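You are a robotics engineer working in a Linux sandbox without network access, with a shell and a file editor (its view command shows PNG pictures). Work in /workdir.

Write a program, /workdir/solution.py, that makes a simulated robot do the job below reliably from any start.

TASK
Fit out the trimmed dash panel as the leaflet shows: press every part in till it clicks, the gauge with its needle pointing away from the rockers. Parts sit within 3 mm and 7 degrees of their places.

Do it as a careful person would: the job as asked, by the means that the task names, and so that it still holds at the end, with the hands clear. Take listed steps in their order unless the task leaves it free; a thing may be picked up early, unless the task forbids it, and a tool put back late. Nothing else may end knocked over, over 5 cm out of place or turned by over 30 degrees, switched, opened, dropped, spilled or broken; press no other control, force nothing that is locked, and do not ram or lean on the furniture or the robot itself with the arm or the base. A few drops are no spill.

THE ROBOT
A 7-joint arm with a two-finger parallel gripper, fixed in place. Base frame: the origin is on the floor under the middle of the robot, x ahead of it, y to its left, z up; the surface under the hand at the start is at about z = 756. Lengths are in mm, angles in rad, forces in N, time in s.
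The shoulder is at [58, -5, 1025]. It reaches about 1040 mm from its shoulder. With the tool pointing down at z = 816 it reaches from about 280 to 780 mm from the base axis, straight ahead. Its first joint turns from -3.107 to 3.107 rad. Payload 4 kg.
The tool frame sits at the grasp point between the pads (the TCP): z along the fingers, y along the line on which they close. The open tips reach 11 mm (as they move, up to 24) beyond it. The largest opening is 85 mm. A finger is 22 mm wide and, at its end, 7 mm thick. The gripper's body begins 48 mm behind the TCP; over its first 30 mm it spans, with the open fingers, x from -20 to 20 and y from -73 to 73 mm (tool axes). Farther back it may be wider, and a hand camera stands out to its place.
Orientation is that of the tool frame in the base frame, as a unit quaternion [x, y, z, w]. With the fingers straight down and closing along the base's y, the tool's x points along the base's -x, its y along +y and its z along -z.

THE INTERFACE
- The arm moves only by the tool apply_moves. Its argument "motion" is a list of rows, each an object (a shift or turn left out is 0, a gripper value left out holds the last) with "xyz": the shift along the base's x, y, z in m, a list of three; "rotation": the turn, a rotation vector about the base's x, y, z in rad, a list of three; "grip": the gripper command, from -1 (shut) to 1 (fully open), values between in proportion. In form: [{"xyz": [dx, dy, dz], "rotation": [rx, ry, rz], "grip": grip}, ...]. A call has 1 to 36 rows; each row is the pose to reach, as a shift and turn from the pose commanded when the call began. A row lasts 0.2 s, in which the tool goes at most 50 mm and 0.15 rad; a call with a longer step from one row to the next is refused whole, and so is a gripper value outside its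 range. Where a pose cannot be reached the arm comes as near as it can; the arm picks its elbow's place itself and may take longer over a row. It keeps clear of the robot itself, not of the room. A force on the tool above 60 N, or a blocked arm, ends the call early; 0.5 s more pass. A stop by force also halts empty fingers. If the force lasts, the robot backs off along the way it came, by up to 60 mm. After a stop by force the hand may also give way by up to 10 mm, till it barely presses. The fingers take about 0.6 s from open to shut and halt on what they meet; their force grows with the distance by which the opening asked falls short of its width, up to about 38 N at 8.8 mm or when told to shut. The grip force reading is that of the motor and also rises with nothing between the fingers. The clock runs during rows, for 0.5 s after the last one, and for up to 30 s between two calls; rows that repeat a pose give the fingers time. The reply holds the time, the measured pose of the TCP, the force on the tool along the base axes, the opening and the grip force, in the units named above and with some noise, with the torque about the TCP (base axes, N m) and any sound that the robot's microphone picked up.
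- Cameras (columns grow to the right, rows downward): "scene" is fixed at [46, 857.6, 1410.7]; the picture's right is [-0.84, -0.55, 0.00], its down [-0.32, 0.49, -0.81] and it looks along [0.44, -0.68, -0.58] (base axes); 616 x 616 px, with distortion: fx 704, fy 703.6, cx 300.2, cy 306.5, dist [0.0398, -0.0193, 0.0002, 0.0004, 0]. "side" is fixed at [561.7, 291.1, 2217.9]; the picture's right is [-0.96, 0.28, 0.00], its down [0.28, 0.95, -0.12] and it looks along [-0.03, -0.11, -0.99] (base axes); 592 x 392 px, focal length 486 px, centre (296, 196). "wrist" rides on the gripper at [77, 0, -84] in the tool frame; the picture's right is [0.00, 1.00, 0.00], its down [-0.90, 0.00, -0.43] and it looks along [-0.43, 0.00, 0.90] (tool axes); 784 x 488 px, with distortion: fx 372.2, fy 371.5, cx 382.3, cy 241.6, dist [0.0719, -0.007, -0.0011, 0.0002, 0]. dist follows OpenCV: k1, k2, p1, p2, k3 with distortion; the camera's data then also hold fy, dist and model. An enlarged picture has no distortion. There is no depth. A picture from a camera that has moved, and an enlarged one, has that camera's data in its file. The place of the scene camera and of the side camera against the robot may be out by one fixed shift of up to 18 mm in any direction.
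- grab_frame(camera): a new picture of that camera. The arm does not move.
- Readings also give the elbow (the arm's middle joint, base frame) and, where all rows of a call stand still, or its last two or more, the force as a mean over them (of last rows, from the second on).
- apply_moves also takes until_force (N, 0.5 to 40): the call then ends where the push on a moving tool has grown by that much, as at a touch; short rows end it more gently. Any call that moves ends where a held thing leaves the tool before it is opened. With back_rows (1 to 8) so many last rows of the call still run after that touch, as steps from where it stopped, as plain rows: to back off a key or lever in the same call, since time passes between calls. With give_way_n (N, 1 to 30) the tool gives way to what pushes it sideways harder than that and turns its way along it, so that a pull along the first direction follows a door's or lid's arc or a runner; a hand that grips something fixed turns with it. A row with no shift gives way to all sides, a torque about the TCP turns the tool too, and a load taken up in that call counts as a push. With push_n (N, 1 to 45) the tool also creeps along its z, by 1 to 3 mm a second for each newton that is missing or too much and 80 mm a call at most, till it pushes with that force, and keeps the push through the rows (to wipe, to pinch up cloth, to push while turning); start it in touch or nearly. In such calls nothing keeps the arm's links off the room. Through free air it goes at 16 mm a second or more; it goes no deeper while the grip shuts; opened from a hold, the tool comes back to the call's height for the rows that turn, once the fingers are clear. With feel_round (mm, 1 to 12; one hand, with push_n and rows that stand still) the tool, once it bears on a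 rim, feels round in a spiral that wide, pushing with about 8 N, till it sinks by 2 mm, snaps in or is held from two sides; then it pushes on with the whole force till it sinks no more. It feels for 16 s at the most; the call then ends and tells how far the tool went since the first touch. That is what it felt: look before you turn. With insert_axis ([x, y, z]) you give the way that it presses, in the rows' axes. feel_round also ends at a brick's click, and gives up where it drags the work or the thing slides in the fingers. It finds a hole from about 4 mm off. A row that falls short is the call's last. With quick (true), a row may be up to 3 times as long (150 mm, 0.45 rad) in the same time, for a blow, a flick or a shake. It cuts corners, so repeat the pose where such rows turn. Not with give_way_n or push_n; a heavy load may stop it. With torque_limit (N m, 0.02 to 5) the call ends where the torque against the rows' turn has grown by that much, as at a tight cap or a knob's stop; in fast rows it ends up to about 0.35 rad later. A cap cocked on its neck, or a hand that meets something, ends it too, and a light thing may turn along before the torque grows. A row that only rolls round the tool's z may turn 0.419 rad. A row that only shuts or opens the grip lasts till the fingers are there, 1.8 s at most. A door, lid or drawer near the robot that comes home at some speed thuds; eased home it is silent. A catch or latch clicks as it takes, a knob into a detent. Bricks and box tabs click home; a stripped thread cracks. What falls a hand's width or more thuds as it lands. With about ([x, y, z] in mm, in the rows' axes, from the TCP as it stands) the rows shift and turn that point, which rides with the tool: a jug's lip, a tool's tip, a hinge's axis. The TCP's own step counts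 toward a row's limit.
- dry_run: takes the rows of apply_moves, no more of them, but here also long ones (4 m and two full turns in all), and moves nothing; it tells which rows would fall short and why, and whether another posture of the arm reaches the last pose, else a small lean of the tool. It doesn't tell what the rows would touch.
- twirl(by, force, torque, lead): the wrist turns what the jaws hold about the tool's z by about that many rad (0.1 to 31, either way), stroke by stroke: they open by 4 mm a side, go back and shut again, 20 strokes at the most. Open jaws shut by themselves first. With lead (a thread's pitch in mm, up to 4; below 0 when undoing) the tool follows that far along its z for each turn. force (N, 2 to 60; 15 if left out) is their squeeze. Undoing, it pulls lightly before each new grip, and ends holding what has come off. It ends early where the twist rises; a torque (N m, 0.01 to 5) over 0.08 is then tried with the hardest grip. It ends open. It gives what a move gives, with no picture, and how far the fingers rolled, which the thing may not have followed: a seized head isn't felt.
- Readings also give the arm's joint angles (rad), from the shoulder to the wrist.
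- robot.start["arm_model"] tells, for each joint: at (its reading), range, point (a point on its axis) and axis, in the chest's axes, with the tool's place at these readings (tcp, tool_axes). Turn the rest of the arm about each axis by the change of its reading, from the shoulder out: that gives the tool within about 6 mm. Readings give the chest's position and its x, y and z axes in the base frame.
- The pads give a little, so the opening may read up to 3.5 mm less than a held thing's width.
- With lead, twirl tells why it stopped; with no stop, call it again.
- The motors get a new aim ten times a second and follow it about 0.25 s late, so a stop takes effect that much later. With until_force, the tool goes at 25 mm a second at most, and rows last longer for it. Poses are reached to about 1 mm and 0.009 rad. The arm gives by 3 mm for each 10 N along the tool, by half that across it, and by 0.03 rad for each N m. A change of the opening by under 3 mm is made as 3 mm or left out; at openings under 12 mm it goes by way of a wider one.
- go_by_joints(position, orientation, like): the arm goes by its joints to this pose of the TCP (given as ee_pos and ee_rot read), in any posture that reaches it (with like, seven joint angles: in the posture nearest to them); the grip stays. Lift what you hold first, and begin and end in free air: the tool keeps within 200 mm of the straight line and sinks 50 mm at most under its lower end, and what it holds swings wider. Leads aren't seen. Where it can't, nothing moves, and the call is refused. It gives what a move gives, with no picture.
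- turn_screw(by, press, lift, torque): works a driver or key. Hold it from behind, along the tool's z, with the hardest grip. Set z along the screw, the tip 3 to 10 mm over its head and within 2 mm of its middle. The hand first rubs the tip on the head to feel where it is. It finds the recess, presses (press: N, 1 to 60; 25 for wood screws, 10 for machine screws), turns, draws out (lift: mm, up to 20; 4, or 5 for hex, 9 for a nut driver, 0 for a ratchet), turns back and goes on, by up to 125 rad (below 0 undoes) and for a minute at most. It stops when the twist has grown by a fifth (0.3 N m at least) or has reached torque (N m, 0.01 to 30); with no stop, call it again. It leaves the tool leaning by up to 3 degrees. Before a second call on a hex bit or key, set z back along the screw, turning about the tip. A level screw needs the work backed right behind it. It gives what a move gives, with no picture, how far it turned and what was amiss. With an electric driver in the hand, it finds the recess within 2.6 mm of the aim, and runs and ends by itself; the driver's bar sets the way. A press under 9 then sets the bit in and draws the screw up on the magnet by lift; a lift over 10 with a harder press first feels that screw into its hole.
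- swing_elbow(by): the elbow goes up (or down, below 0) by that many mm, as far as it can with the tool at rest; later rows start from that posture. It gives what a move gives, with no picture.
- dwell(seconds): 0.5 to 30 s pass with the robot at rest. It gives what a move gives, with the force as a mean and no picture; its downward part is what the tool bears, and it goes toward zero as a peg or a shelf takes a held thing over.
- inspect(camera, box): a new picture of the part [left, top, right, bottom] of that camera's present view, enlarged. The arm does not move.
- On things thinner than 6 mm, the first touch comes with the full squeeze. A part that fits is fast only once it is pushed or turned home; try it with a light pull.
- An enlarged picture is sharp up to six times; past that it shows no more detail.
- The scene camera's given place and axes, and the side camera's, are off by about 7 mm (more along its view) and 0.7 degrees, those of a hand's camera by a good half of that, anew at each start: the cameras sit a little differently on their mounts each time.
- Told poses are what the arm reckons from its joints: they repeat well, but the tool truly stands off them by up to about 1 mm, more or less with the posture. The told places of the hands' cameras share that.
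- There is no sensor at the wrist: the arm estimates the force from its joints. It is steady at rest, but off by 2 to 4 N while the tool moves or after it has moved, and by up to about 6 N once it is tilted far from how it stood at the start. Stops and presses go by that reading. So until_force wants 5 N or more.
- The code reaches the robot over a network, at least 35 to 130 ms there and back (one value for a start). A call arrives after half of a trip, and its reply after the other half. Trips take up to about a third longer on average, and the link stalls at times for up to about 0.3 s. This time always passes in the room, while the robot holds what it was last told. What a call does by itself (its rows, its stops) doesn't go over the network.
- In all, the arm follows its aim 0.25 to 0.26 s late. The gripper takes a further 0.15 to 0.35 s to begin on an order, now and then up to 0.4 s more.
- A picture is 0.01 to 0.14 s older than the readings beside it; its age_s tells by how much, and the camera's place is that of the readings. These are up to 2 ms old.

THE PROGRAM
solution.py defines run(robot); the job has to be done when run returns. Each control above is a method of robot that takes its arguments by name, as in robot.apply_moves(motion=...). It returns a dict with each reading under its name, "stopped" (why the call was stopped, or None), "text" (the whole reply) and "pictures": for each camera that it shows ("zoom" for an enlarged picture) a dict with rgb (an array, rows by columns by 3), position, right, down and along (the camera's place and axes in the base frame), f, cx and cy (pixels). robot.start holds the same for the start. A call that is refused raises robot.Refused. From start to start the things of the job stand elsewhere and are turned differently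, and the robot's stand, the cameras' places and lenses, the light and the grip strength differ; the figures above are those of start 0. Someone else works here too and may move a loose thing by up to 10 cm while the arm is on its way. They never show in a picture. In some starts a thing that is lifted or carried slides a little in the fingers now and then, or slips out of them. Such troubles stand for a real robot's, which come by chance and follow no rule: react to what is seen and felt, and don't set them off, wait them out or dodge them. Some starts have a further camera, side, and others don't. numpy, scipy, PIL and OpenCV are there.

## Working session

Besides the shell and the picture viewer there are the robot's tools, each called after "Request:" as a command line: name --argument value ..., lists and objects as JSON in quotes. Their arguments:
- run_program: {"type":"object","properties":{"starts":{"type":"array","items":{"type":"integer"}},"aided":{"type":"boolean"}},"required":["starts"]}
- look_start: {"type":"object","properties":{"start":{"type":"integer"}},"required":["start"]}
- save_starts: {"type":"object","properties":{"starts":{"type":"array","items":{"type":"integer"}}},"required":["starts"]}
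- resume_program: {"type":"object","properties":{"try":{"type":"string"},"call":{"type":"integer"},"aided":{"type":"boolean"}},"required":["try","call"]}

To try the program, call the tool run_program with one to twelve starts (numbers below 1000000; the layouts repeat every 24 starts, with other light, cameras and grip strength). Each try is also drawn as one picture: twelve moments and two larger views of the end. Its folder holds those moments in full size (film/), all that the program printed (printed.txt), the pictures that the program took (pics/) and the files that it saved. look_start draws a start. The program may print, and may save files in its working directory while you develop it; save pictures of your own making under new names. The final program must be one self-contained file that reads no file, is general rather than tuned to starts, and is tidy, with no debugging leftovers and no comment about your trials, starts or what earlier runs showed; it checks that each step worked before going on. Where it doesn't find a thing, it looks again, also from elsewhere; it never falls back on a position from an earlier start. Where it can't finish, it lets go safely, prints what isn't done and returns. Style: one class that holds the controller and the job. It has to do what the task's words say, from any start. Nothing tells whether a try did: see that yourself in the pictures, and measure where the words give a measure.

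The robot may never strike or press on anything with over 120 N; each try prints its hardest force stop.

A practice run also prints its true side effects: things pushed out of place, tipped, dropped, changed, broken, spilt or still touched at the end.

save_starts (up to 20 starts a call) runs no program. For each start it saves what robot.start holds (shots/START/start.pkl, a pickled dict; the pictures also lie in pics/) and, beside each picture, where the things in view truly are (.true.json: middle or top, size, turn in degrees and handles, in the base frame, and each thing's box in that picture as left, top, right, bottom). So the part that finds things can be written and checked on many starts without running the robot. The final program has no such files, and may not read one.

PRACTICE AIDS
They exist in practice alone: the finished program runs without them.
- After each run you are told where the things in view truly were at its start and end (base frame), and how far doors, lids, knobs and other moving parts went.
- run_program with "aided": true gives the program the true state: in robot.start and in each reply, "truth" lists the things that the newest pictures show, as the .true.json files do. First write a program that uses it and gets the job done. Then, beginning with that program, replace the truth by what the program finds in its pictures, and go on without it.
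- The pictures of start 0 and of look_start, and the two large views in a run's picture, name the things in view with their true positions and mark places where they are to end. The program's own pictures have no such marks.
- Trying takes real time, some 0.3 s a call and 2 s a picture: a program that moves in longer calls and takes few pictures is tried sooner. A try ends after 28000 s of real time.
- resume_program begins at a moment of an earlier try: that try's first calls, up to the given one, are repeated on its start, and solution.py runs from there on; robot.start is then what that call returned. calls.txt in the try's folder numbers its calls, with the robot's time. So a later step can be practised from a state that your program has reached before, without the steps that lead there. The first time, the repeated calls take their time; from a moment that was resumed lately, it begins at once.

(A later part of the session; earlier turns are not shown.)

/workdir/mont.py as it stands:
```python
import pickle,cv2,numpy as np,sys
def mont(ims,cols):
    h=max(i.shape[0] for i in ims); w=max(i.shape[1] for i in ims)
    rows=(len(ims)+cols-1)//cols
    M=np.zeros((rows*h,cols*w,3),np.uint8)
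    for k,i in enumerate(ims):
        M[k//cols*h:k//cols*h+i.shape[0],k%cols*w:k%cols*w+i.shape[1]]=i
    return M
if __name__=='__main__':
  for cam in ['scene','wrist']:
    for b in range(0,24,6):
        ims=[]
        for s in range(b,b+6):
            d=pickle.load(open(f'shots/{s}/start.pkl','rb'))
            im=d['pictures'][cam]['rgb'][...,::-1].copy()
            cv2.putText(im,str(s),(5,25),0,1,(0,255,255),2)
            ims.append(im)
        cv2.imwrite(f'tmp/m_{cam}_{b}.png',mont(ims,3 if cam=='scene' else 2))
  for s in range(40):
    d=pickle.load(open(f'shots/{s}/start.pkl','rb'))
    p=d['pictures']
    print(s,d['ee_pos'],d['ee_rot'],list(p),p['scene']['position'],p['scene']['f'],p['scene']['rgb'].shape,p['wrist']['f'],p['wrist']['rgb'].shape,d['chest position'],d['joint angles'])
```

View /workdir/tmp/a.png

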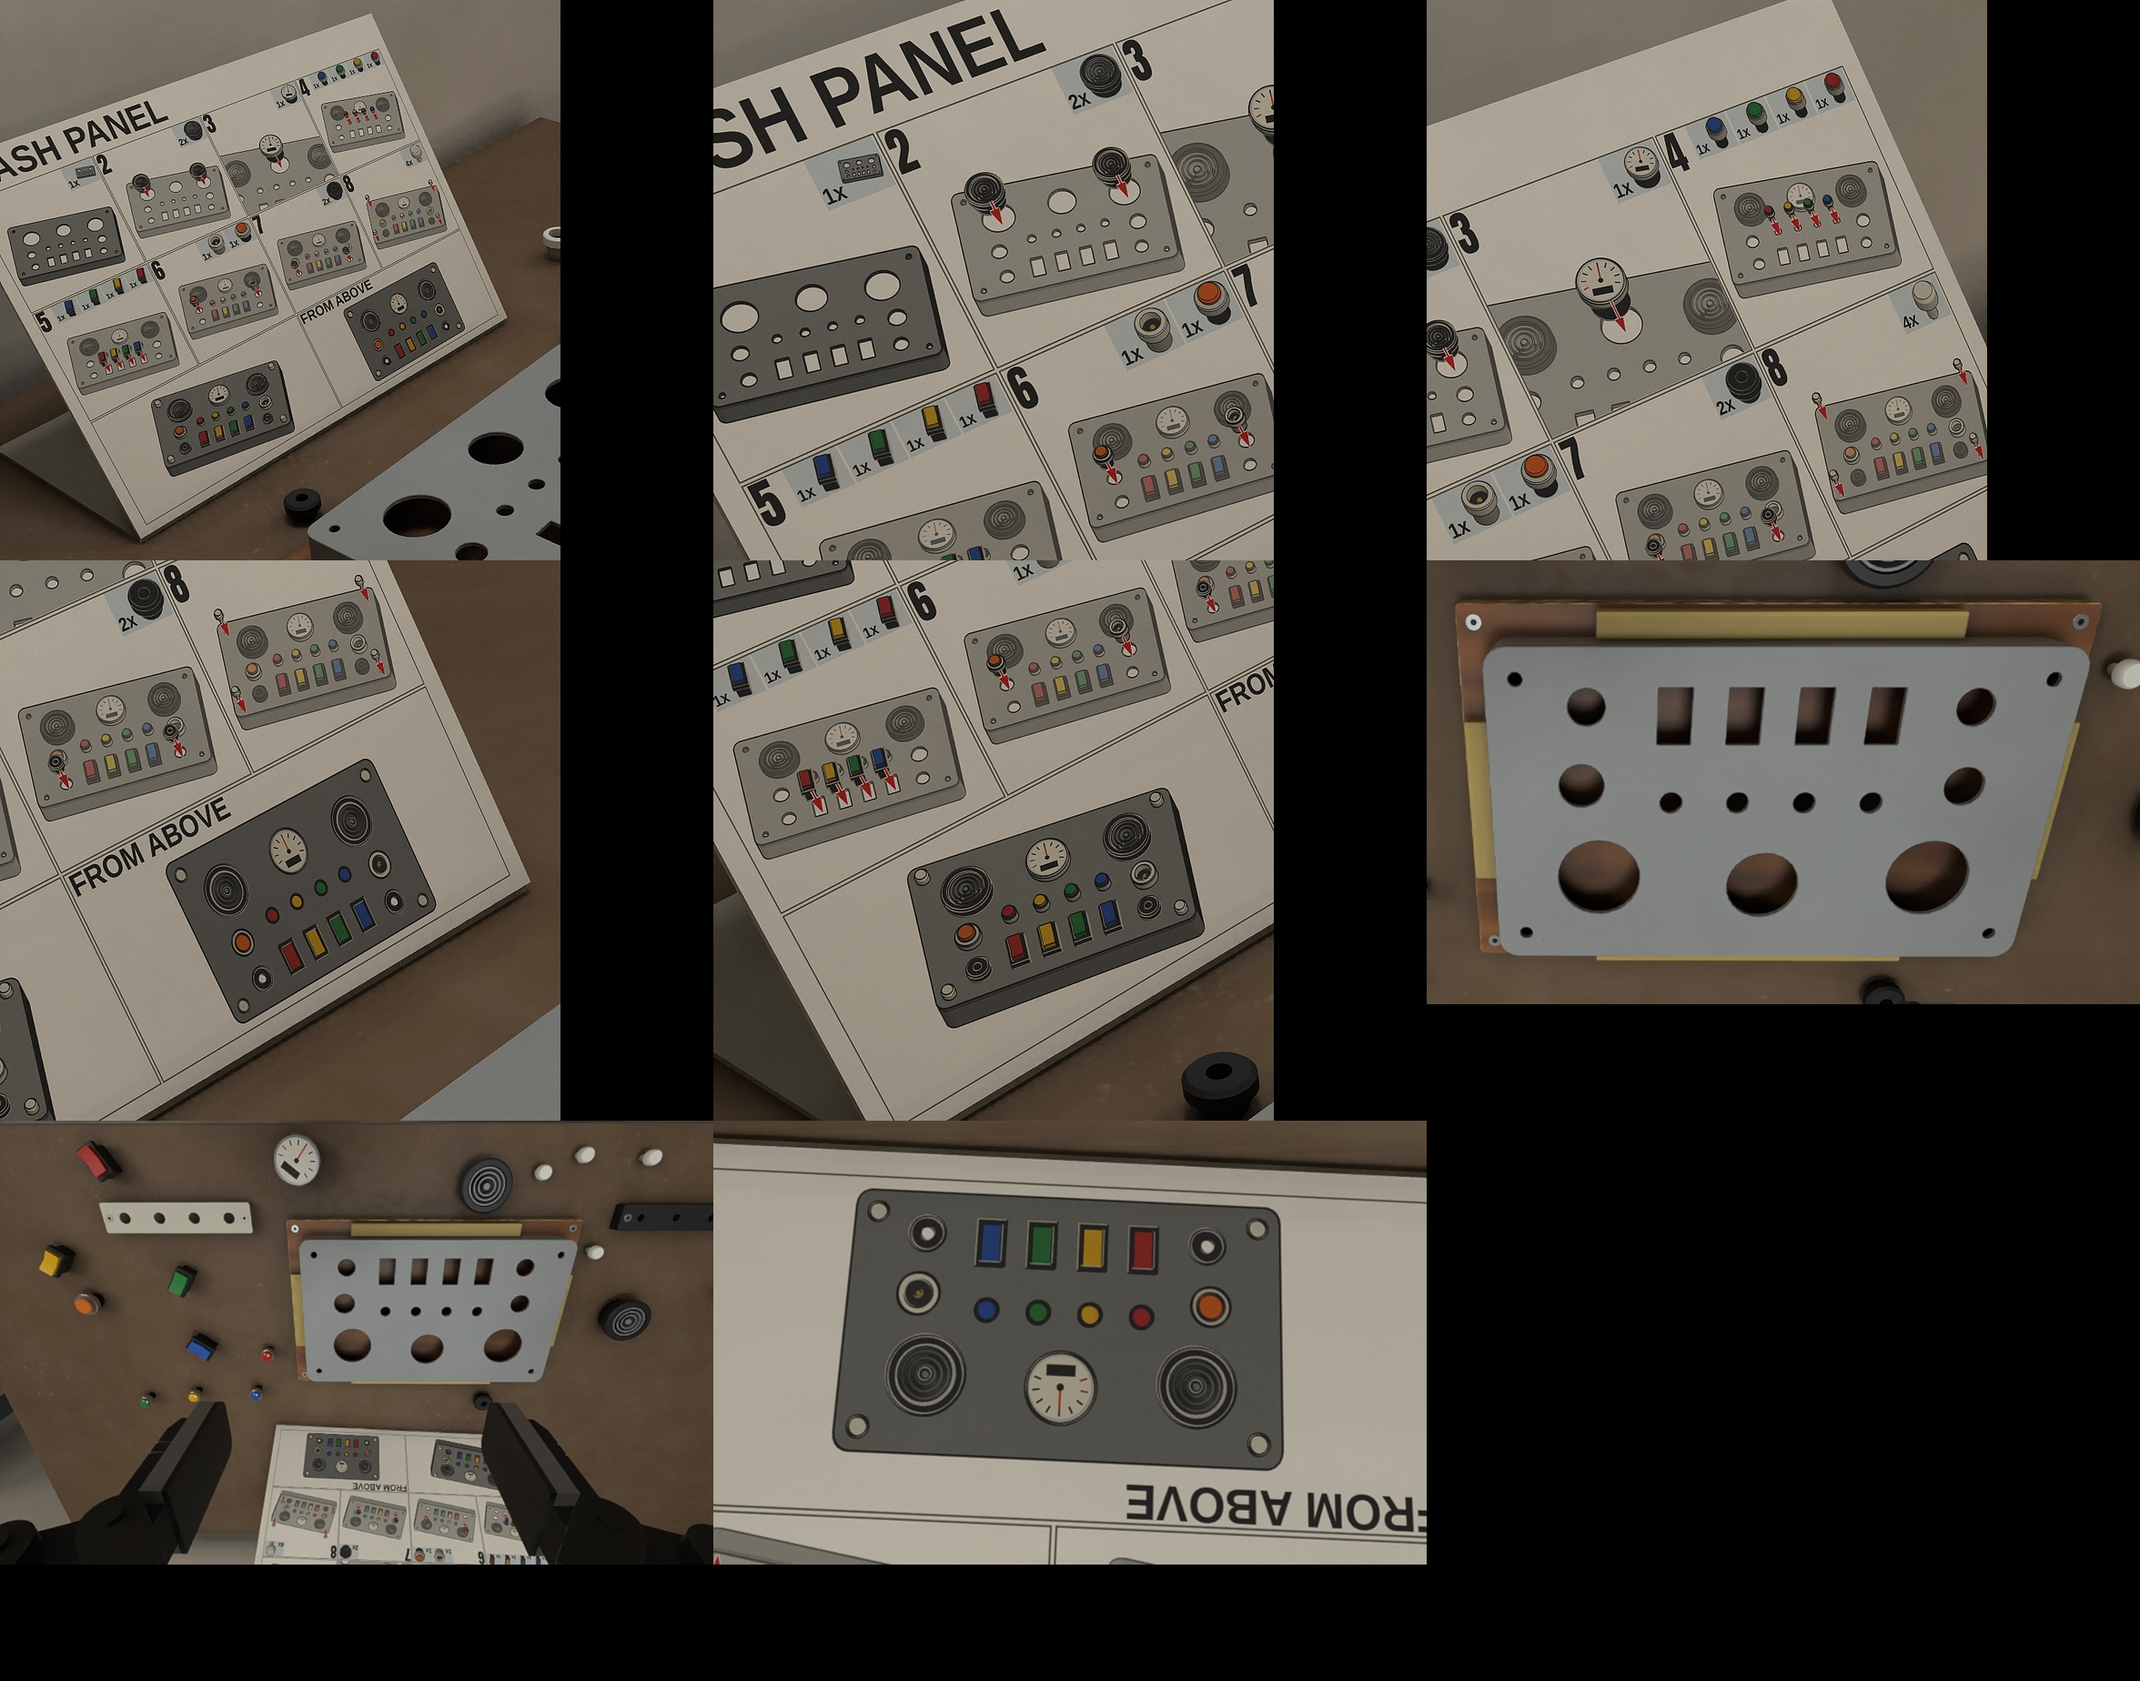

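```bash
cd /workdir; cat > a1.py <<'E'
import json,glob,collections,numpy as np,pickle,cv2
from mont import mont
S=collections.defaultdict(set)
for s in range(40):
    th={}
    for f in glob.glob(f'shots/{s}/pics/*.true.json'):
        for t in json.load(open(f))['things']:
            th[(t['name'],tuple(t['centre']))]=t
            S[t['name']].add((tuple(t['size']),t['tilt'],tuple(t['foot_top_z']),tuple(sorted(t))))
    P=np.array([t['centre'] for t in th.values()])
    r=np.hypot(P[:,0],P[:,1]); a=np.degrees(np.arctan2(P[:,1],P[:,0]))
    D=np.linalg.norm(P[:,None,:2]-P[None,:,:2],axis=2)+np.eye(len(P))*999
    sz=np.array([max(t['size'][:2])/2 for t in th.values()])
    G=D-sz[:,None]-sz[None]
    print(s,len(th),'r',r.min().round(),r.max().round(),'a',a.min().round(),a.max().round(),'mind',D.min().round(),'gap',G.min().round(),set(t['foot_top_z'][0] for t in th.values()))
for k,v in S.items(): print(k,v)
ims=[]
for s in range(40):
    im=pickle.load(open(f'shots/{s}/start.pkl','rb'))['pictures']['scene']['rgb']
    g=cv2.cvtColor(im,cv2.COLOR_RGB2GRAY).astype(np.float32)
    e=np.abs(cv2.Laplacian(cv2.GaussianBlur(g,(0,0),1),cv2.CV_32F))*(cv2.GaussianBlur(g,(0,0),6)>120)
    e=cv2.blur(e,(111,111)); y,x=np.unravel_index(e.argmax(),e.shape)
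    c=cv2.getRectSubPix(im,(200,170),(float(x),float(y+30)))
    ims.append(cv2.resize(c[...,::-1],None,fx=1.6,fy=1.6,interpolation=cv2.INTER_CUBIC))
cv2.imwrite('tmp/a.png',mont(ims[:30],6))
E
python3 a1.py
```

```text
0 16 r 371.0 804.0 a -30.0 50.0 mind 46.0 gap 29.0 {740.0}
1 16 r 392.0 879.0 a -7.0 72.0 mind 56.0 gap 33.0 {740.0}
2 16 r 296.0 810.0 a 3.0 91.0 mind 57.0 gap 30.0 {740.0}
3 16 r 368.0 920.0 a -8.0 86.0 mind 92.0 gap 49.0 {740.0}
4 16 r 397.0 828.0 a -37.0 51.0 mind 54.0 gap 22.0 {740.0}
5 16 r 256.0 748.0 a -99.0 9.0 mind 42.0 gap 24.0 {740.0}
6 16 r 303.0 762.0 a -11.0 82.0 mind 55.0 gap 32.0 {740.0}
7 16 r 368.0 756.0 a -6.0 87.0 mind 72.0 gap 42.0 {740.0}
8 16 r 461.0 886.0 a -3.0 85.0 mind 52.0 gap 30.0 {740.0}
9 16 r 395.0 879.0 a -39.0 49.0 mind 76.0 gap 51.0 {740.0}
10 16 r 332.0 910.0 a -17.0 80.0 mind 78.0 gap 41.0 {740.0}
11 16 r 328.0 875.0 a -12.0 72.0 mind 40.0 gap 24.0 {740.0}
12 16 r 396.0 878.0 a 1.0 83.0 mind 51.0 gap 24.0 {740.0}
13 16 r 400.0 749.0 a 5.0 97.0 mind 59.0 gap 35.0 {740.0}
14 16 r 368.0 824.0 a 2.0 93.0 mind 46.0 gap 30.0 {740.0}
15 16 r 418.0 841.0 a 7.0 78.0 mind 46.0 gap 28.0 {740.0}
16 16 r 446.0 959.0 a -29.0 52.0 mind 74.0 gap 37.0 {740.0}
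17 16 r 422.0 855.0 a -12.0 65.0 mind 48.0 gap 26.0 {740.0}
18 16 r 391.0 830.0 a -35.0 54.0 mind 66.0 gap 35.0 {740.0}
19 16 r 432.0 893.0 a 2.0 81.0 mind 58.0 gap 34.0 {740.0}
20 16 r 340.0 701.0 a -0.0 92.0 mind 39.0 gap 23.0 {740.0}
21 16 r 352.0 836.0 a -4.0 92.0 mind 40.0 gap 22.0 {740.0}
22 16 r 375.0 797.0 a -15.0 74.0 mind 45.0 gap 29.0 {740.0}
23 16 r 312.0 815.0 a -13.0 87.0 mind 50.0 gap 29.0 {740.0}
24 16 r 371.0 804.0 a -30.0 50.0 mind 46.0 gap 29.0 {740.0}
25 16 r 392.0 879.0 a -7.0 72.0 mind 56.0 gap 33.0 {740.0}
26 16 r 296.0 810.0 a 3.0 91.0 mind 57.0 gap 30.0 {740.0}
27 16 r 368.0 920.0 a -8.0 86.0 mind 92.0 gap 49.0 {740.0}
28 16 r 397.0 828.0 a -37.0 51.0 mind 54.0 gap 22.0 {740.0}
29 16 r 256.0 747.0 a -99.0 9.0 mind 42.0 gap 24.0 {740.0}
30 16 r 303.0 762.0 a -11.0 82.0 mind 55.0 gap 32.0 {740.0}
31 16 r 368.0 756.0 a -6.0 87.0 mind 72.0 gap 42.0 {740.0}
32 16 r 461.0 886.0 a -3.0 85.0 mind 52.0 gap 30.0 {740.0}
33 16 r 395.0 879.0 a -39.0 49.0 mind 76.0 gap 51.0 {740.0}
34 16 r 332.0 910.0 a -17.0 80.0 mind 78.0 gap 41.0 {740.0}
35 16 r 328.0 875.0 a -12.0 72.0 mind 40.0 gap 24.0 {740.0}
36 16 r 396.0 878.0 a 1.0 83.0 mind 51.0 gap 24.0 {740.0}
37 16 r 400.0 749.0 a 5.0 97.0 mind 59.0 gap 35.0 {740.0}
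38 16 r 368.0 824.0 a 2.0 93.0 mind 46.0 gap 30.0 {740.0}
39 16 r 418.0 841.0 a 7.0 78.0 mind 46.0 gap 28.0 {740.0}
round air vent {((58.0, 58.0, 28.0), 0, (740.0, 768.0), ('box', 'centre', 'foot_top_z', 'name', 'size', 'tilt', 'yaw')), ((58.0, 58.0, 28.0), 0, (740.0, 768.0), ('centre', 'foot_top_z', 'name', 'size', 'tilt', 'yaw'))}
round gauge {((52.0, 52.0, 31.0), 0, (740.0, 771.0), ('centre', 'foot_top_z', 'name', 'size', 'tilt', 'yaw')), ((52.0, 52.0, 31.0), 0, (740.0, 771.0), ('box', 'centre', 'foot_top_z', 'name', 'size', 'tilt', 'yaw'))}
orange horn button {((30.0, 30.0, 29.0), 0, (740.0, 769.0), ('box', 'centre', 'foot_top_z', 'name', 'size', 'tilt', 'yaw')), ((30.0, 30.0, 29.0), 0, (740.0, 769.0), ('centre', 'foot_top_z', 'name', 'size', 'tilt', 'yaw'))}
white accessory port {((32.0, 32.0, 27.0), 0, (740.0, 767.0), ('box', 'centre', 'foot_top_z', 'name', 'size', 'tilt', 'yaw')), ((32.0, 32.0, 27.0), 0, (740.0, 767.0), ('centre', 'foot_top_z', 'name', 'size', 'tilt', 'yaw'))}
cable grommet {((28.0, 28.0, 18.0), 0, (740.0, 758.0), ('box', 'centre', 'foot_top_z', 'name', 'size', 'tilt', 'yaw')), ((28.0, 28.0, 18.0), 0, (740.0, 758.0), ('centre', 'foot_top_z', 'name', 'size', 'tilt', 'yaw'))}
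white push clip {((16.0, 16.0, 22.0), 0, (740.0, 762.0), ('box', 'centre', 'foot_top_z', 'name', 'size', 'tilt', 'yaw')), ((16.0, 16.0, 22.0), 0, (740.0, 762.0), ('centre', 'foot_top_z', 'name', 'size', 'tilt', 'yaw'))}
red pilot lens {((18.0, 18.0, 27.0), 0, (740.0, 766.0), ('box', 'centre', 'foot_top_z', 'name', 'size', 'tilt', 'yaw')), ((18.0, 18.0, 27.0), 0, (740.0, 766.0), ('centre', 'foot_top_z', 'name', 'size', 'tilt', 'yaw'))}
red rocker {((22.0, 36.0, 30.0), 0, (740.0, 770.0), ('box', 'centre', 'foot_top_z', 'name', 'size', 'tilt', 'yaw')), ((22.0, 36.0, 30.0), 0, (740.0, 770.0), ('centre', 'foot_top_z', 'name', 'size', 'tilt', 'yaw'))}
yellow pilot lens {((18.0, 18.0, 27.0), 0, (740.0, 766.0), ('box', 'centre', 'foot_top_z', 'name', 'size', 'tilt', 'yaw')), ((18.0, 18.0, 27.0), 0, (740.0, 766.0), ('centre', 'foot_top_z', 'name', 'size', 'tilt', 'yaw'))}
yellow rocker {((22.0, 36.0, 30.0), 0, (740.0, 770.0), ('box', 'centre', 'foot_top_z', 'name', 'size', 'tilt', 'yaw')), ((22.0, 36.0, 30.0), 0, (740.0, 770.0), ('centre', 'foot_top_z', 'name', 'size', 'tilt', 'yaw'))}
green pilot lens {((18.0, 18.0, 27.0), 0, (740.0, 766.0), ('box', 'centre', 'foot_top_z', 'name', 'size', 'tilt', 'yaw')), ((18.0, 18.0, 27.0), 0, (740.0, 766.0), ('centre', 'foot_top_z', 'name', 'size', 'tilt', 'yaw'))}
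```

View /workdir/tmp/a.png

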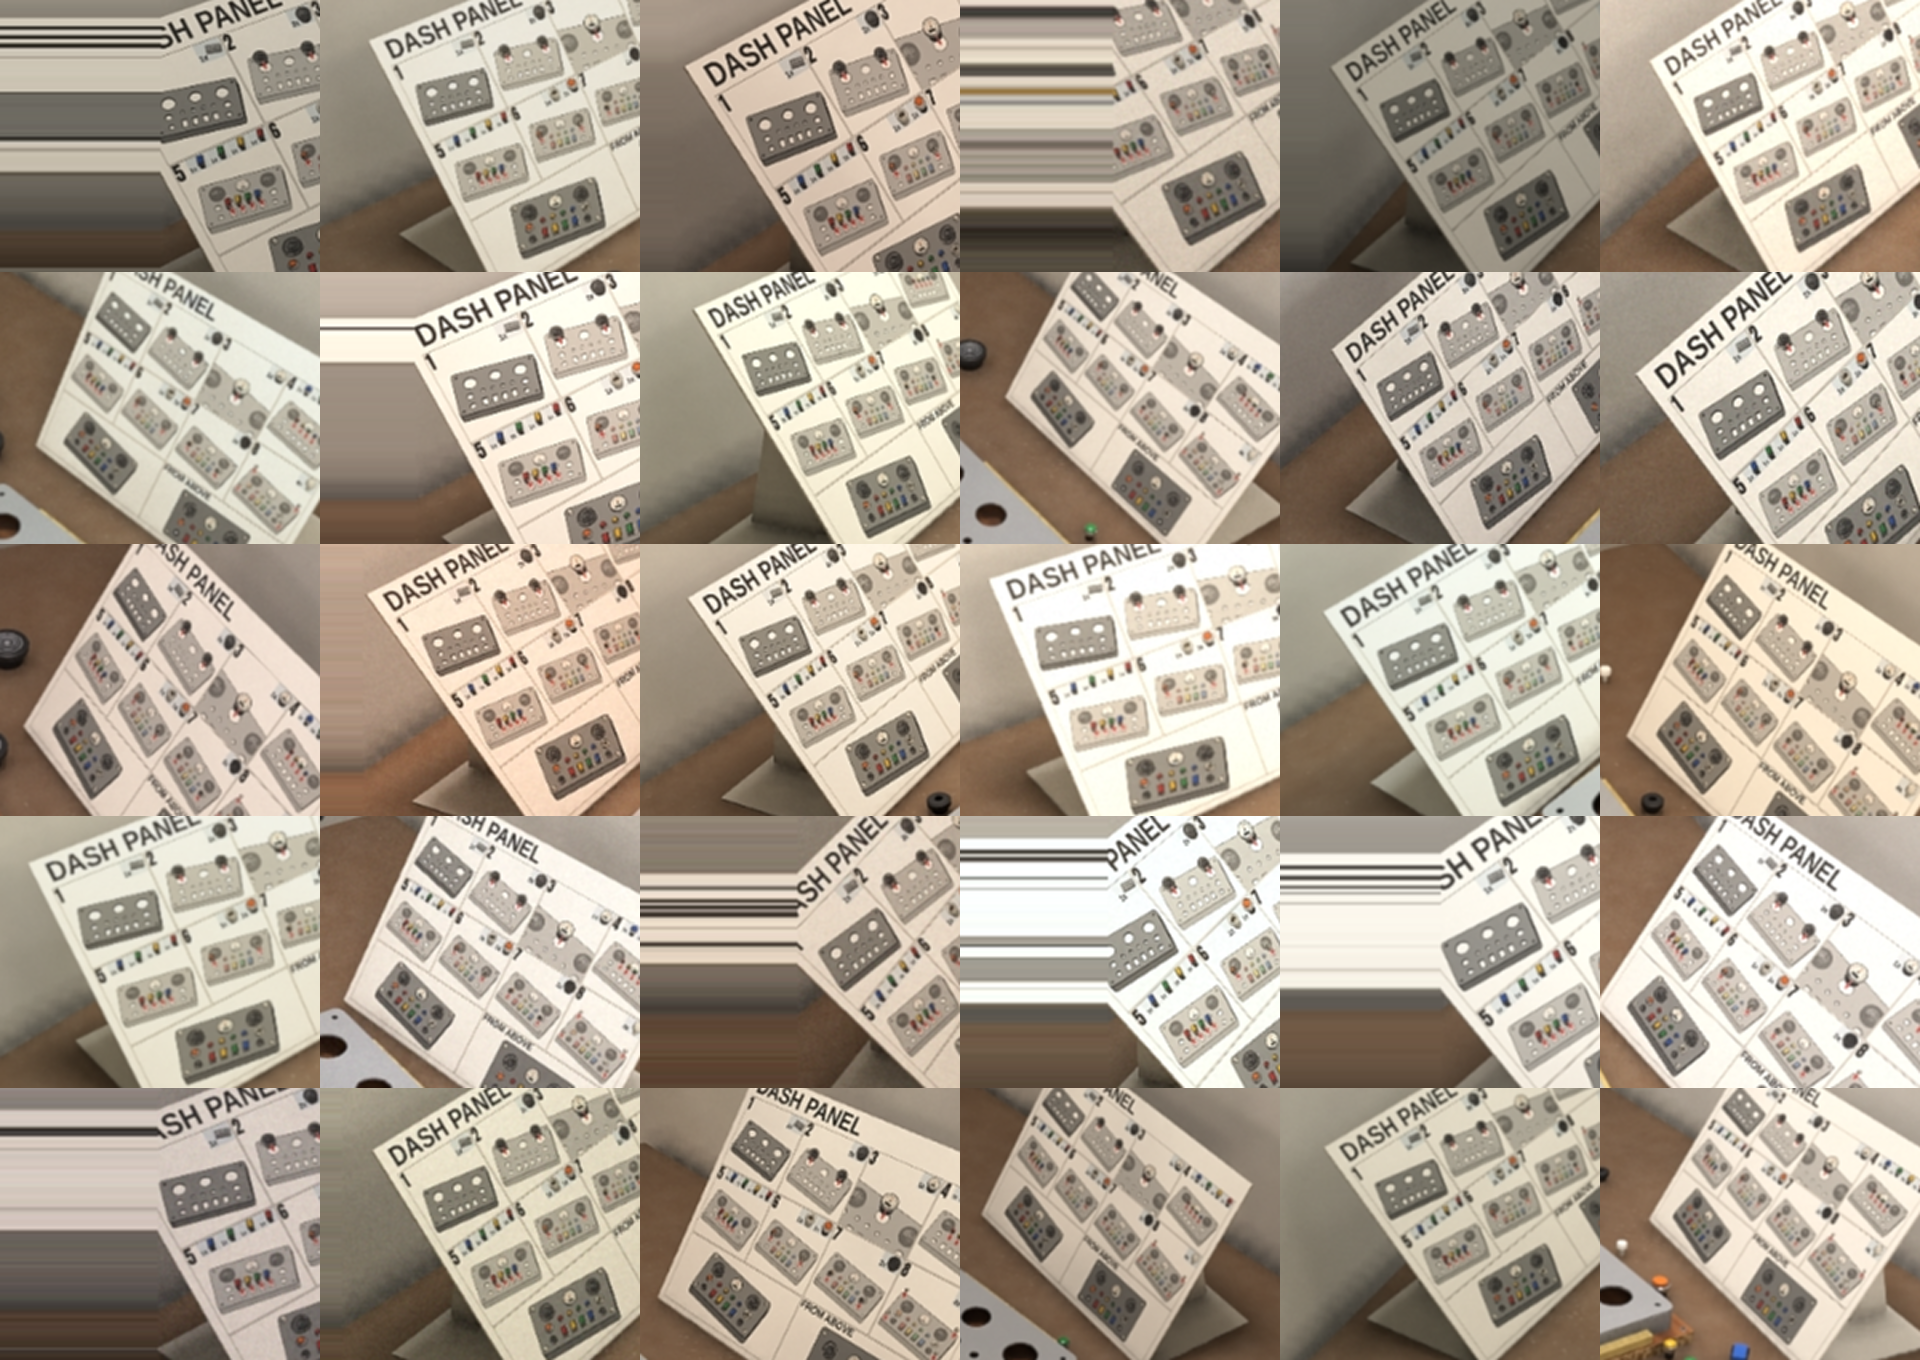

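```bash
cd /workdir; cat > lib0.py <<'E'
import numpy as np, json, pickle, cv2, os, time
from scipy.spatial.transform import Rotation as Rot
def tool(yaw,tilt=0.0):
    # tool x (camera side) points along azimuth yaw; tilt>0 swings the fingers toward the camera side
    x=np.array([np.cos(yaw),np.sin(yaw),0]); z=np.array([0,0,-1.]); y=np.cross(z,x)
    return np.column_stack([x,y,z])@Rot.from_rotvec([0,tilt,0]).as_matrix()
class B:
    def __init__(s,robot):
        s.r=robot; s.take(robot.start); s.cp,s.cR=s.p.copy(),s.R.copy(); s.log=[]
    def take(s,r):
        s.last=r; s.p=np.array(r['ee_pos'],float); s.R=Rot.from_quat(r['ee_rot']).as_matrix(); return r
    def show(s,tag=''):
        r=s.last
        print(tag,'t',r['t'],'p',s.p,'cmd',s.cp.round(1),'rerr',Rot.from_matrix(s.R@s.cR.T).as_rotvec().round(3),'F',r['contact_force'],'w',r['gripper_width'],r['grip_force'],'q',r['joint angles'],r['stopped'],{k:v for k,v in r.items() if k not in ('stopped','text','t','ee_pos','ee_rot','contact_force','ft_torque','gripper_width','grip_force','joint angles','elbow',"joints allow a turn about the tool's z of",'chest position','chest axes','truth','pictures')})
    def go(s,p,R=None,grip=None,step=40,hold=0,via=None,**kw):
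        p=np.array(p,float); R=s.cR if R is None else R
        d=p-s.cp; w=Rot.from_matrix(R@s.cR.T).as_rotvec()
        n=max(1,int(np.ceil(max(np.linalg.norm(d)/step,np.linalg.norm(w)/0.14))))
        rows=[{'xyz':list(d*(i+1)/n/1000),'rotation':list(w*(i+1)/n)} for i in range(n)]
        rows+=[dict(rows[-1]) for _ in range(hold)]
        if grip is not None:
            for r in rows: r['grip']=grip
        r=s.take(s.r.apply_moves(motion=rows,**kw))
        if r['stopped']: s.cp,s.cR=s.p.copy(),s.R.copy()
        else: s.cp,s.cR=p,R
        return r
    def jgo(s,p,R,like=None):
        kw={} if like is None else {'like':list(like)}
        r=s.take(s.r.go_by_joints(position=list(map(float,p)),orientation=list(Rot.from_matrix(R).as_quat()),**kw))
        s.cp,s.cR=np.array(p,float),R
        return r
    def pic(s,cam='wrist',box=None,tag=''):
        r=s.r.grab_frame(camera=cam) if box is None else s.r.inspect(camera=cam,box=[int(b) for b in box])
        P=list(r['pictures'].values())[0]
        s.log.append(dict(tag=tag,pic=P,p=s.p.copy(),R=s.R.copy(),w=s.last['gripper_width'],truth=r.get('truth'),q=s.last['joint angles']))
        return P
    def around(s,cam,pt,half):
        P=s.r.start['pictures'][cam]; d=np.array(pt)-P['position']; z=d@P['along']
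        u=P['cx']+P['f']*(d@P['right'])/z; v=P['cy']+P['f']*(d@P['down'])/z; h=half*P['f']/z
        return [u-h,v-h,u+h,v+h]
    def save(s): pickle.dump(s.log,open('log.pkl','wb'))
E
cat lib0.py - > solution.py <<'E'
def run(robot):
    b=B(robot); print(os.getcwd())
    C=np.array([555.,190,785])
    b.pic('scene',b.around('scene',b.p+[0,0,110],170))
    b.jgo([520,170,1000],tool(np.pi/2),like=[0.3,0.5,0,1.3,0,1.3,1.5]); b.show('j')
    b.pic('scene',b.around('scene',b.p+[0,0,110],170))
    for yaw in [2.6,1.57,0.6,-0.5,-1.57,-2.4]:
        for h,tilt in [(170,0),(120,0.3)]:
            R=tool(yaw,tilt)
            a=R@np.array([-0.43,0,0.9]); cam=C-a*(h+84)/-a[2]
            p=cam-R@np.array([77,0,-84])
            b.go(p,R,hold=1); b.show(str(yaw)); print(b.last['text'] if yaw==2.6 else '')
            b.pic('wrist',tag='panel'); b.pic('wrist',[0,0,784,488],tag='panelz')
        if yaw in(-0.5,0.6): b.pic('scene',b.around('scene',b.p+[0,0,110],170))
    b.go([520,170,1000],tool(-1.57))
    for g in [1,0.5,0,-0.3,-0.6,-0.8,-1]:
        b.go(b.cp,grip=g); b.show('g%s'%g)
        b.pic('wrist',tag='fing'); b.pic('scene',b.around('scene',b.p+[0,0,20],80),tag='fings')
    b.save()
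E
```

```text
(no output)
```

Request:
run_program --starts '[0]'

```text
start 0: the program crashed; ended at 0 s after 1 calls; force stops 0; side effects: none; picture: runs/005_start0/film.png
truly, at the start (base frame, mm): round air vent middle [395.0, 253.0, 754.0], turned -174.0 degrees; round air vent middle [560.0, 469.0, 754.0], turned -127.0 degrees; round gauge middle [369.0, 41.0, 755.0], turned 52.0 degrees; orange horn button middle [539.0, -251.0, 754.0], turned 11.0 degrees; white accessory port middle [789.0, -157.0, 753.0], turned -13.0 degrees; cable grommet middle [700.0, 303.0, 749.0], turned -2.0 degrees; cable grommet middle [523.0, 600.0, 749.0], turned 111.0 degrees; white push clip middle [366.0, 436.0, 751.0], turned 125.0 degrees; white push clip middle [471.0, 404.0, 751.0], turned -35.0 degrees; white push clip middle [381.0, 319.0, 751.0], turned -66.0 degrees; white push clip middle [363.0, 361.0, 751.0], turned 171.0 degrees; red pilot lens middle [615.0, -19.0, 753.0], turned -42.0 degrees; red rocker middle [370.0, -184.0, 755.0], turned 119.0 degrees; yellow pilot lens middle [686.0, -137.0, 753.0], turned 132.0 degrees; yellow rocker middle [481.0, -273.0, 755.0], turned 54.0 degrees; green pilot lens middle [696.0, -212.0, 753.0], turned 43.0 degrees
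truly, at the end (base frame, mm): round air vent middle [395.0, 253.0, 754.0], turned -174.0 degrees; round air vent middle [560.0, 469.0, 754.0], turned -127.0 degrees; round gauge middle [369.0, 41.0, 755.0], turned 52.0 degrees; orange horn button middle [539.0, -251.0, 754.0], turned 11.0 degrees; white accessory port middle [789.0, -157.0, 753.0], turned -13.0 degrees; cable grommet middle [700.0, 303.0, 749.0], turned -2.0 degrees; cable grommet middle [523.0, 600.0, 749.0], turned 111.0 degrees; white push clip middle [366.0, 436.0, 751.0], turned 125.0 degrees; white push clip middle [471.0, 404.0, 751.0], turned -35.0 degrees; white push clip middle [381.0, 319.0, 751.0], turned -66.0 degrees; white push clip middle [363.0, 361.0, 751.0], turned 171.0 degrees; red pilot lens middle [615.0, -19.0, 753.0], turned -42.0 degrees; red rocker middle [370.0, -184.0, 755.0], turned 119.0 degrees; yellow pilot lens middle [686.0, -137.0, 753.0], turned 132.0 degrees; yellow rocker middle [481.0, -273.0, 755.0], turned 54.0 degrees; green pilot lens middle [696.0, -212.0, 753.0], turned 43.0 degrees
/workdir/runs/005_start0
Traceback (most recent call last):
  File "solution.py", line 45, in run
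    b.pic('scene',b.around('scene',b.p+[0,0,110],170))
    ~~~~~^^^^^^^^^^^^^^^^^^^^^^^^^^^^^^^^^^^^^^^^^^^^^
  File "solution.py", line 33, in pic
    r=s.r.grab_frame(camera=cam) if box is None else s.r.inspect(camera=cam,box=[int(b) for b in box])
                                                     ~~~~~~~~~~~^^^^^^^^^^^^^^^^^^^^^^^^^^^^^^^^^^^^^^
Refused: -149 is not a number from 0 to 616
```

```bash
cd /workdir; sed -i 's/return \[u-h,v-h,u+h,v+h\]/H,W=P["rgb"].shape[:2]; u=np.clip(u,h,W-h); v=np.clip(v,h,H-h); return [u-h,v-h,u+h,v+h]/' lib0.py solution.py
```

```text
(no output)
```

Request:
run_program --starts '[0]' --aided true

```text
start 0: the program ran to its end; ended at 41 s after 63 calls; force stops 0; side effects: none; picture: runs/006_start0/film.png
truly, at the start (base frame, mm): round air vent middle [395.0, 253.0, 754.0], turned -174.0 degrees; round air vent middle [560.0, 469.0, 754.0], turned -127.0 degrees; round gauge middle [369.0, 41.0, 755.0], turned 52.0 degrees; orange horn button middle [539.0, -251.0, 754.0], turned 11.0 degrees; white accessory port middle [789.0, -157.0, 753.0], turned -13.0 degrees; cable grommet middle [700.0, 303.0, 749.0], turned -2.0 degrees; cable grommet middle [523.0, 600.0, 749.0], turned 111.0 degrees; white push clip middle [366.0, 436.0, 751.0], turned 125.0 degrees; white push clip middle [471.0, 404.0, 751.0], turned -35.0 degrees; white push clip middle [381.0, 319.0, 751.0], turned -66.0 degrees; white push clip middle [363.0, 361.0, 751.0], turned 171.0 degrees; red pilot lens middle [615.0, -19.0, 753.0], turned -42.0 degrees; red rocker middle [370.0, -184.0, 755.0], turned 119.0 degrees; yellow pilot lens middle [686.0, -137.0, 753.0], turned 132.0 degrees; yellow rocker middle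 [481.0, -273.0, 755.0], turned 54.0 degrees; green pilot lens middle [696.0, -212.0, 753.0], turned 43.0 degrees
truly, at the end (base frame, mm): round air vent middle [395.0, 253.0, 754.0], turned -174.0 degrees; round air vent middle [560.0, 469.0, 754.0], turned -127.0 degrees; round gauge middle [369.0, 41.0, 755.0], turned 52.0 degrees; orange horn button middle [539.0, -251.0, 754.0], turned 11.0 degrees; white accessory port middle [789.0, -157.0, 753.0], turned -13.0 degrees; cable grommet middle [700.0, 303.0, 749.0], turned -2.0 degrees; cable grommet middle [523.0, 600.0, 749.0], turned 111.0 degrees; white push clip middle [366.0, 436.0, 751.0], turned 125.0 degrees; white push clip middle [471.0, 404.0, 751.0], turned -35.0 degrees; white push clip middle [381.0, 319.0, 751.0], turned -66.0 degrees; white push clip middle [363.0, 361.0, 751.0], turned 171.0 degrees; red pilot lens middle [615.0, -19.0, 753.0], turned -42.0 degrees; red rocker middle [370.0, -184.0, 755.0], turned 119.0 degrees; yellow pilot lens middle [686.0, -137.0, 753.0], turned 132.0 degrees; yellow rocker middle [481.0, -273.0, 755.0], turned 54.0 degrees; green pilot lens middle [696.0, -212.0, 753.0], turned 43.0 degrees
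955. ] cmd [593.9 168.7 955. ] rerr [-0.    -0.002 -0.001] F [-0.3, 0.2, 0.1] w 85.3 0.1 q [0.764, 0.794, 0.963, 1.232, -0.635, 1.417, -0.367] None {}

-0.5 t 21.3 p [538.5 199.3 886.2] cmd [538.5 199.  886. ] rerr [ 0.002 -0.003 -0.002] F [0.3, 1.5, 0.1] w 85.3 0.0 q [1.21, 0.792, 1.122, 1.728, -0.651, 0.862, -0.421] None {}

-1.57 t 23.9 p [555.4 145.  955.1] cmd [555.  145.6 955. ] rerr [ 0.001 -0.001  0.005] F [0.9, -0.7, -0.2] w 85.3 0.1 q [0.92, 0.834, 1.283, 1.421, -0.799, 1.463, -1.222] None {}

-1.57 t 25.6 p [554.3 208.7 885.9] cmd [555.  208.8 886. ] rerr [ 0.     0.001 -0.001] F [0.1, 0.6, 0.0] w 85.3 0.0 q [1.087, 1.093, 1.316, 1.278, -0.74, 1.464, -1.496] None {}

-2.4 t 27.9 p [522.4 159.7 955.3] cmd [522.3 160.  955. ] rerr [0.002 0.001 0.001] F [0.0, 1.3, -0.3] w 85.3 0.1 q [1.054, 0.904, 1.489, 1.522, -0.901, 1.539, -1.97] None {}

-2.4 t 29.5 p [568.7 203.  886.4] cmd [568.9 202.7 886. ] rerr [ 0.    -0.001 -0.001] F [-0.1, -0.2, 0.6] w 85.3 0.1 q [0.862, 1.183, 1.344, 0.991, -0.899, 1.803, -2.276] None {}

g1 t 32.4 p [519.8 169.7 999.5] cmd [ 520.  170. 1000.] rerr [-0.001 -0.001  0.001] F [0.4, 0.5, 0.6] w 85.3 0.0 q [1.049, 0.759, 1.363, 1.429, -0.738, 1.531, -1.297] None {'mean force': [0.51, 0.38, 0.55]}
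g0.5 t 33.8 p [519.8 169.7 999.4] cmd [ 520.  170. 1000.] rerr [-0.001 -0.001  0.001] F [0.4, 0.4, 0.5] w 63.9 0.1 q [1.049, 0.759, 1.363, 1.429, -0.738, 1.531, -1.297] None {'mean force': [0.52, 0.39, 0.53]}
g0 t 35.1 p [519.8 169.7 999.4] cmd [ 520.  170. 1000.] rerr [-0.001 -0.001  0.001] F [0.5, 0.5, 0.6] w 42.2 0.1 q [1.049, 0.759, 1.363, 1.429, -0.738, 1.531, -1.297] None {'mean force': [0.54, 0.4, 0.53]}
g-0.3 t 36.4 p [519.8 169.7 999.4] cmd [ 520.  170. 1000.] rerr [-0.001 -0.001  0.001] F [0.5, 0.3, 0.6] w 29.9 0.1 q [1.049, 0.759, 1.363, 1.429, -0.738, 1.531, -1.297] None {'mean force': [0.56, 0.4, 0.55]}
g-0.6 t 37.8 p [519.8 169.7 999.4] cmd [ 520.  170. 1000.] rerr [-0.001 -0.001  0.001] F [0.5, 0.3, 0.7] w 17.3 0.0 q [1.049, 0.759, 1.363, 1.429, -0.738, 1.531, -1.297] None {'mean force': [0.56, 0.38, 0.56]}
g-0.8 t 39.3 p [519.8 169.7 999.4] cmd [ 520.  170. 1000.] rerr [-0.001 -0.001  0.001] F [0.7, 0.3, 0.6] w 8.5 0.0 q [1.049, 0.759, 1.363, 1.429, -0.738, 1.531, -1.297] None {'mean force': [0.56, 0.37, 0.57]}
g-1 t 40.6 p [519.8 169.7 999.4] cmd [ 520.  170. 1000.] rerr [-0.001 -0.001  0.001] F [0.4, 0.3, 0.7] w 0.0 26.9 q [1.049, 0.759, 1.363, 1.429, -0.738, 1.531, -1.297] None {'mean force': [0.54, 0.36, 0.58]}
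```

```bash
cd /workdir; head -c 2500 runs/006_start0/printed.txt; python3 -c "
import cv2,pickle
from mont import mont
L=pickle.load(open('runs/006_start0/log.pkl','rb'))
ims=[l['pic']['rgb'][...,::-1] for l in L if l['tag']=='']+[l['pic']['rgb'][...,::-1] for l in L if l['tag']=='fings'][::6]
cv2.imwrite('tmp/a.png',mont(ims,3))
ims=[cv2.resize(l['pic']['rgb'][...,::-1],None,fx=.6,fy=.6,interpolation=cv2.INTER_AREA) for l in L if l['tag'] in('panel','fing')]
cv2.imwrite('tmp/b.png',mont(ims,4))
"
```

```text
/workdir/runs/006_start0
j t 4.6 p [520.2 170.  999.5] cmd [ 520.  170. 1000.] rerr [0.    0.003 0.   ] F [-0.2, -0.4, 0.5] w 85.3 0.0 q [0.461, 0.468, 0.173, 1.401, -0.082, 1.281, 1.288] None {}
2.6 t 7.1 p [517.  212.8 954.7] cmd [517.  212.9 955. ] rerr [-0.001  0.002 -0.001] F [1.1, 0.6, 1.1] w 85.3 0.1 q [0.393, 0.539, -0.068, 1.429, 0.038, 1.176, 2.133] None {}
t: 7.1
ee_pos: [517.0, 212.8, 954.7]
ee_rot: [0.268, 0.963, -0.001, -0.001]
contact_force: [1.1, 0.6, 1.1]
ft_torque: [-0.31, 0.04, -0.02]
gripper_width: 85.3
grip_force: 0.1
joint angles: [0.393, 0.539, -0.068, 1.429, 0.038, 1.176, 2.133]
elbow: [262.1, 76.9, 1386.1]
joints allow a turn about the tool's z of: [6.109, -1.745]
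chest position: [-0.0, 0.1, 1024.9]
chest axes: [[1.0, 0.0, 0.0], [0.0, 1.0, 0.0], [0.0, 0.0, 1.0]]
2.6 t 8.6 p [571.2 180.2 886. ] cmd [571.1 180.3 886. ] rerr [ 0.    -0.     0.003] F [0.4, 0.1, 0.7] w 85.3 0.1 q [0.154, 0.853, -0.141, 1.121, -0.108, 1.386, 2.375] None {}
t: 8.6
ee_pos: [571.2, 180.2, 886.0]
ee_rot: [0.263, 0.953, 0.04, -0.144]
contact_force: [0.4, 0.1, 0.7]
ft_torque: [-0.12, 0.12, 0.1]
gripper_width: 85.3
grip_force: 0.1
joint angles: [0.154, 0.853, -0.141, 1.121, -0.108, 1.386, 2.375]
elbow: [374.0, 43.2, 1302.1]
joints allow a turn about the tool's z of: [5.934, -1.222]
chest position: [-0.0, 0.1, 1024.9]
chest axes: [[1.0, -0.0001, 0.0], [0.0001, 1.0, 0.0], [0.0, 0.0, 1.0]]
1.57 t 11.2 p [555.4 234.3 955.3] cmd [555.  234.4 955. ] rerr [ 0.001 -0.001 -0.002] F [0.4, 0.7, -0.4] w 85.3 0.1 q [0.543, 0.634, 0.19, 1.264, -0.119, 1.253, 1.216] None {}

1.57 t 12.7 p [554.9 170.8 886.7] cmd [555.  171.2 886. ] rerr [ 0.001 -0.006 -0.   ] F [0.4, 0.8, 0.5] w 85.3 0.0 q [0.168, 0.621, 0.017, 1.578, -0.387, 0.929, 1.649] None {}

0.6 t 15.2 p [591.4 215.1 954.4] cmd [591.6 215.  955. ] rerr [0.001 0.003 0.003] F [0.0, 1.4, 0.6] w 85.3 0.0 q [0.592, 0.716, 0.426, 1.15, -0.283, 1.333, 0.41] None {}

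0.6 t 16.9 p [540.  179.3 886.6] cmd [539.5 179.4 886. ] rerr [-0.001  0.001  0.004] F [0.5, 1.1, 0.1] w 85.3 0.1 q [0.719, 0.529, 0.599, 1.857, -0.684, 0.656, 0.89] None {}

-0.5 t 19.7 p [593.4 168.4 955. ] cmd [593.9 168.7 955. ] rerr [-0.    -0.002 -0.001] F [-0.3, 0.2, 0.1] w 85.3 0.1 q [0.764, 0.794, 0.963, 1.232, -0.635, 1.417, -0.367] None {}

-0.5 t 21.3 p [538.5 199.3 886.2] cmd [538.5 199.  886. ] rerr [ 0.002 -0.003 -0.002] F [0.3, 1.5, 0.1] w 85.3 0.0 q [1.21, 0.792, 1.122, 1.728, -0.651, 0.862, -0.421] None {}

-1.57 t 23.9 p [555.4 145.  955.1] cmd 
```

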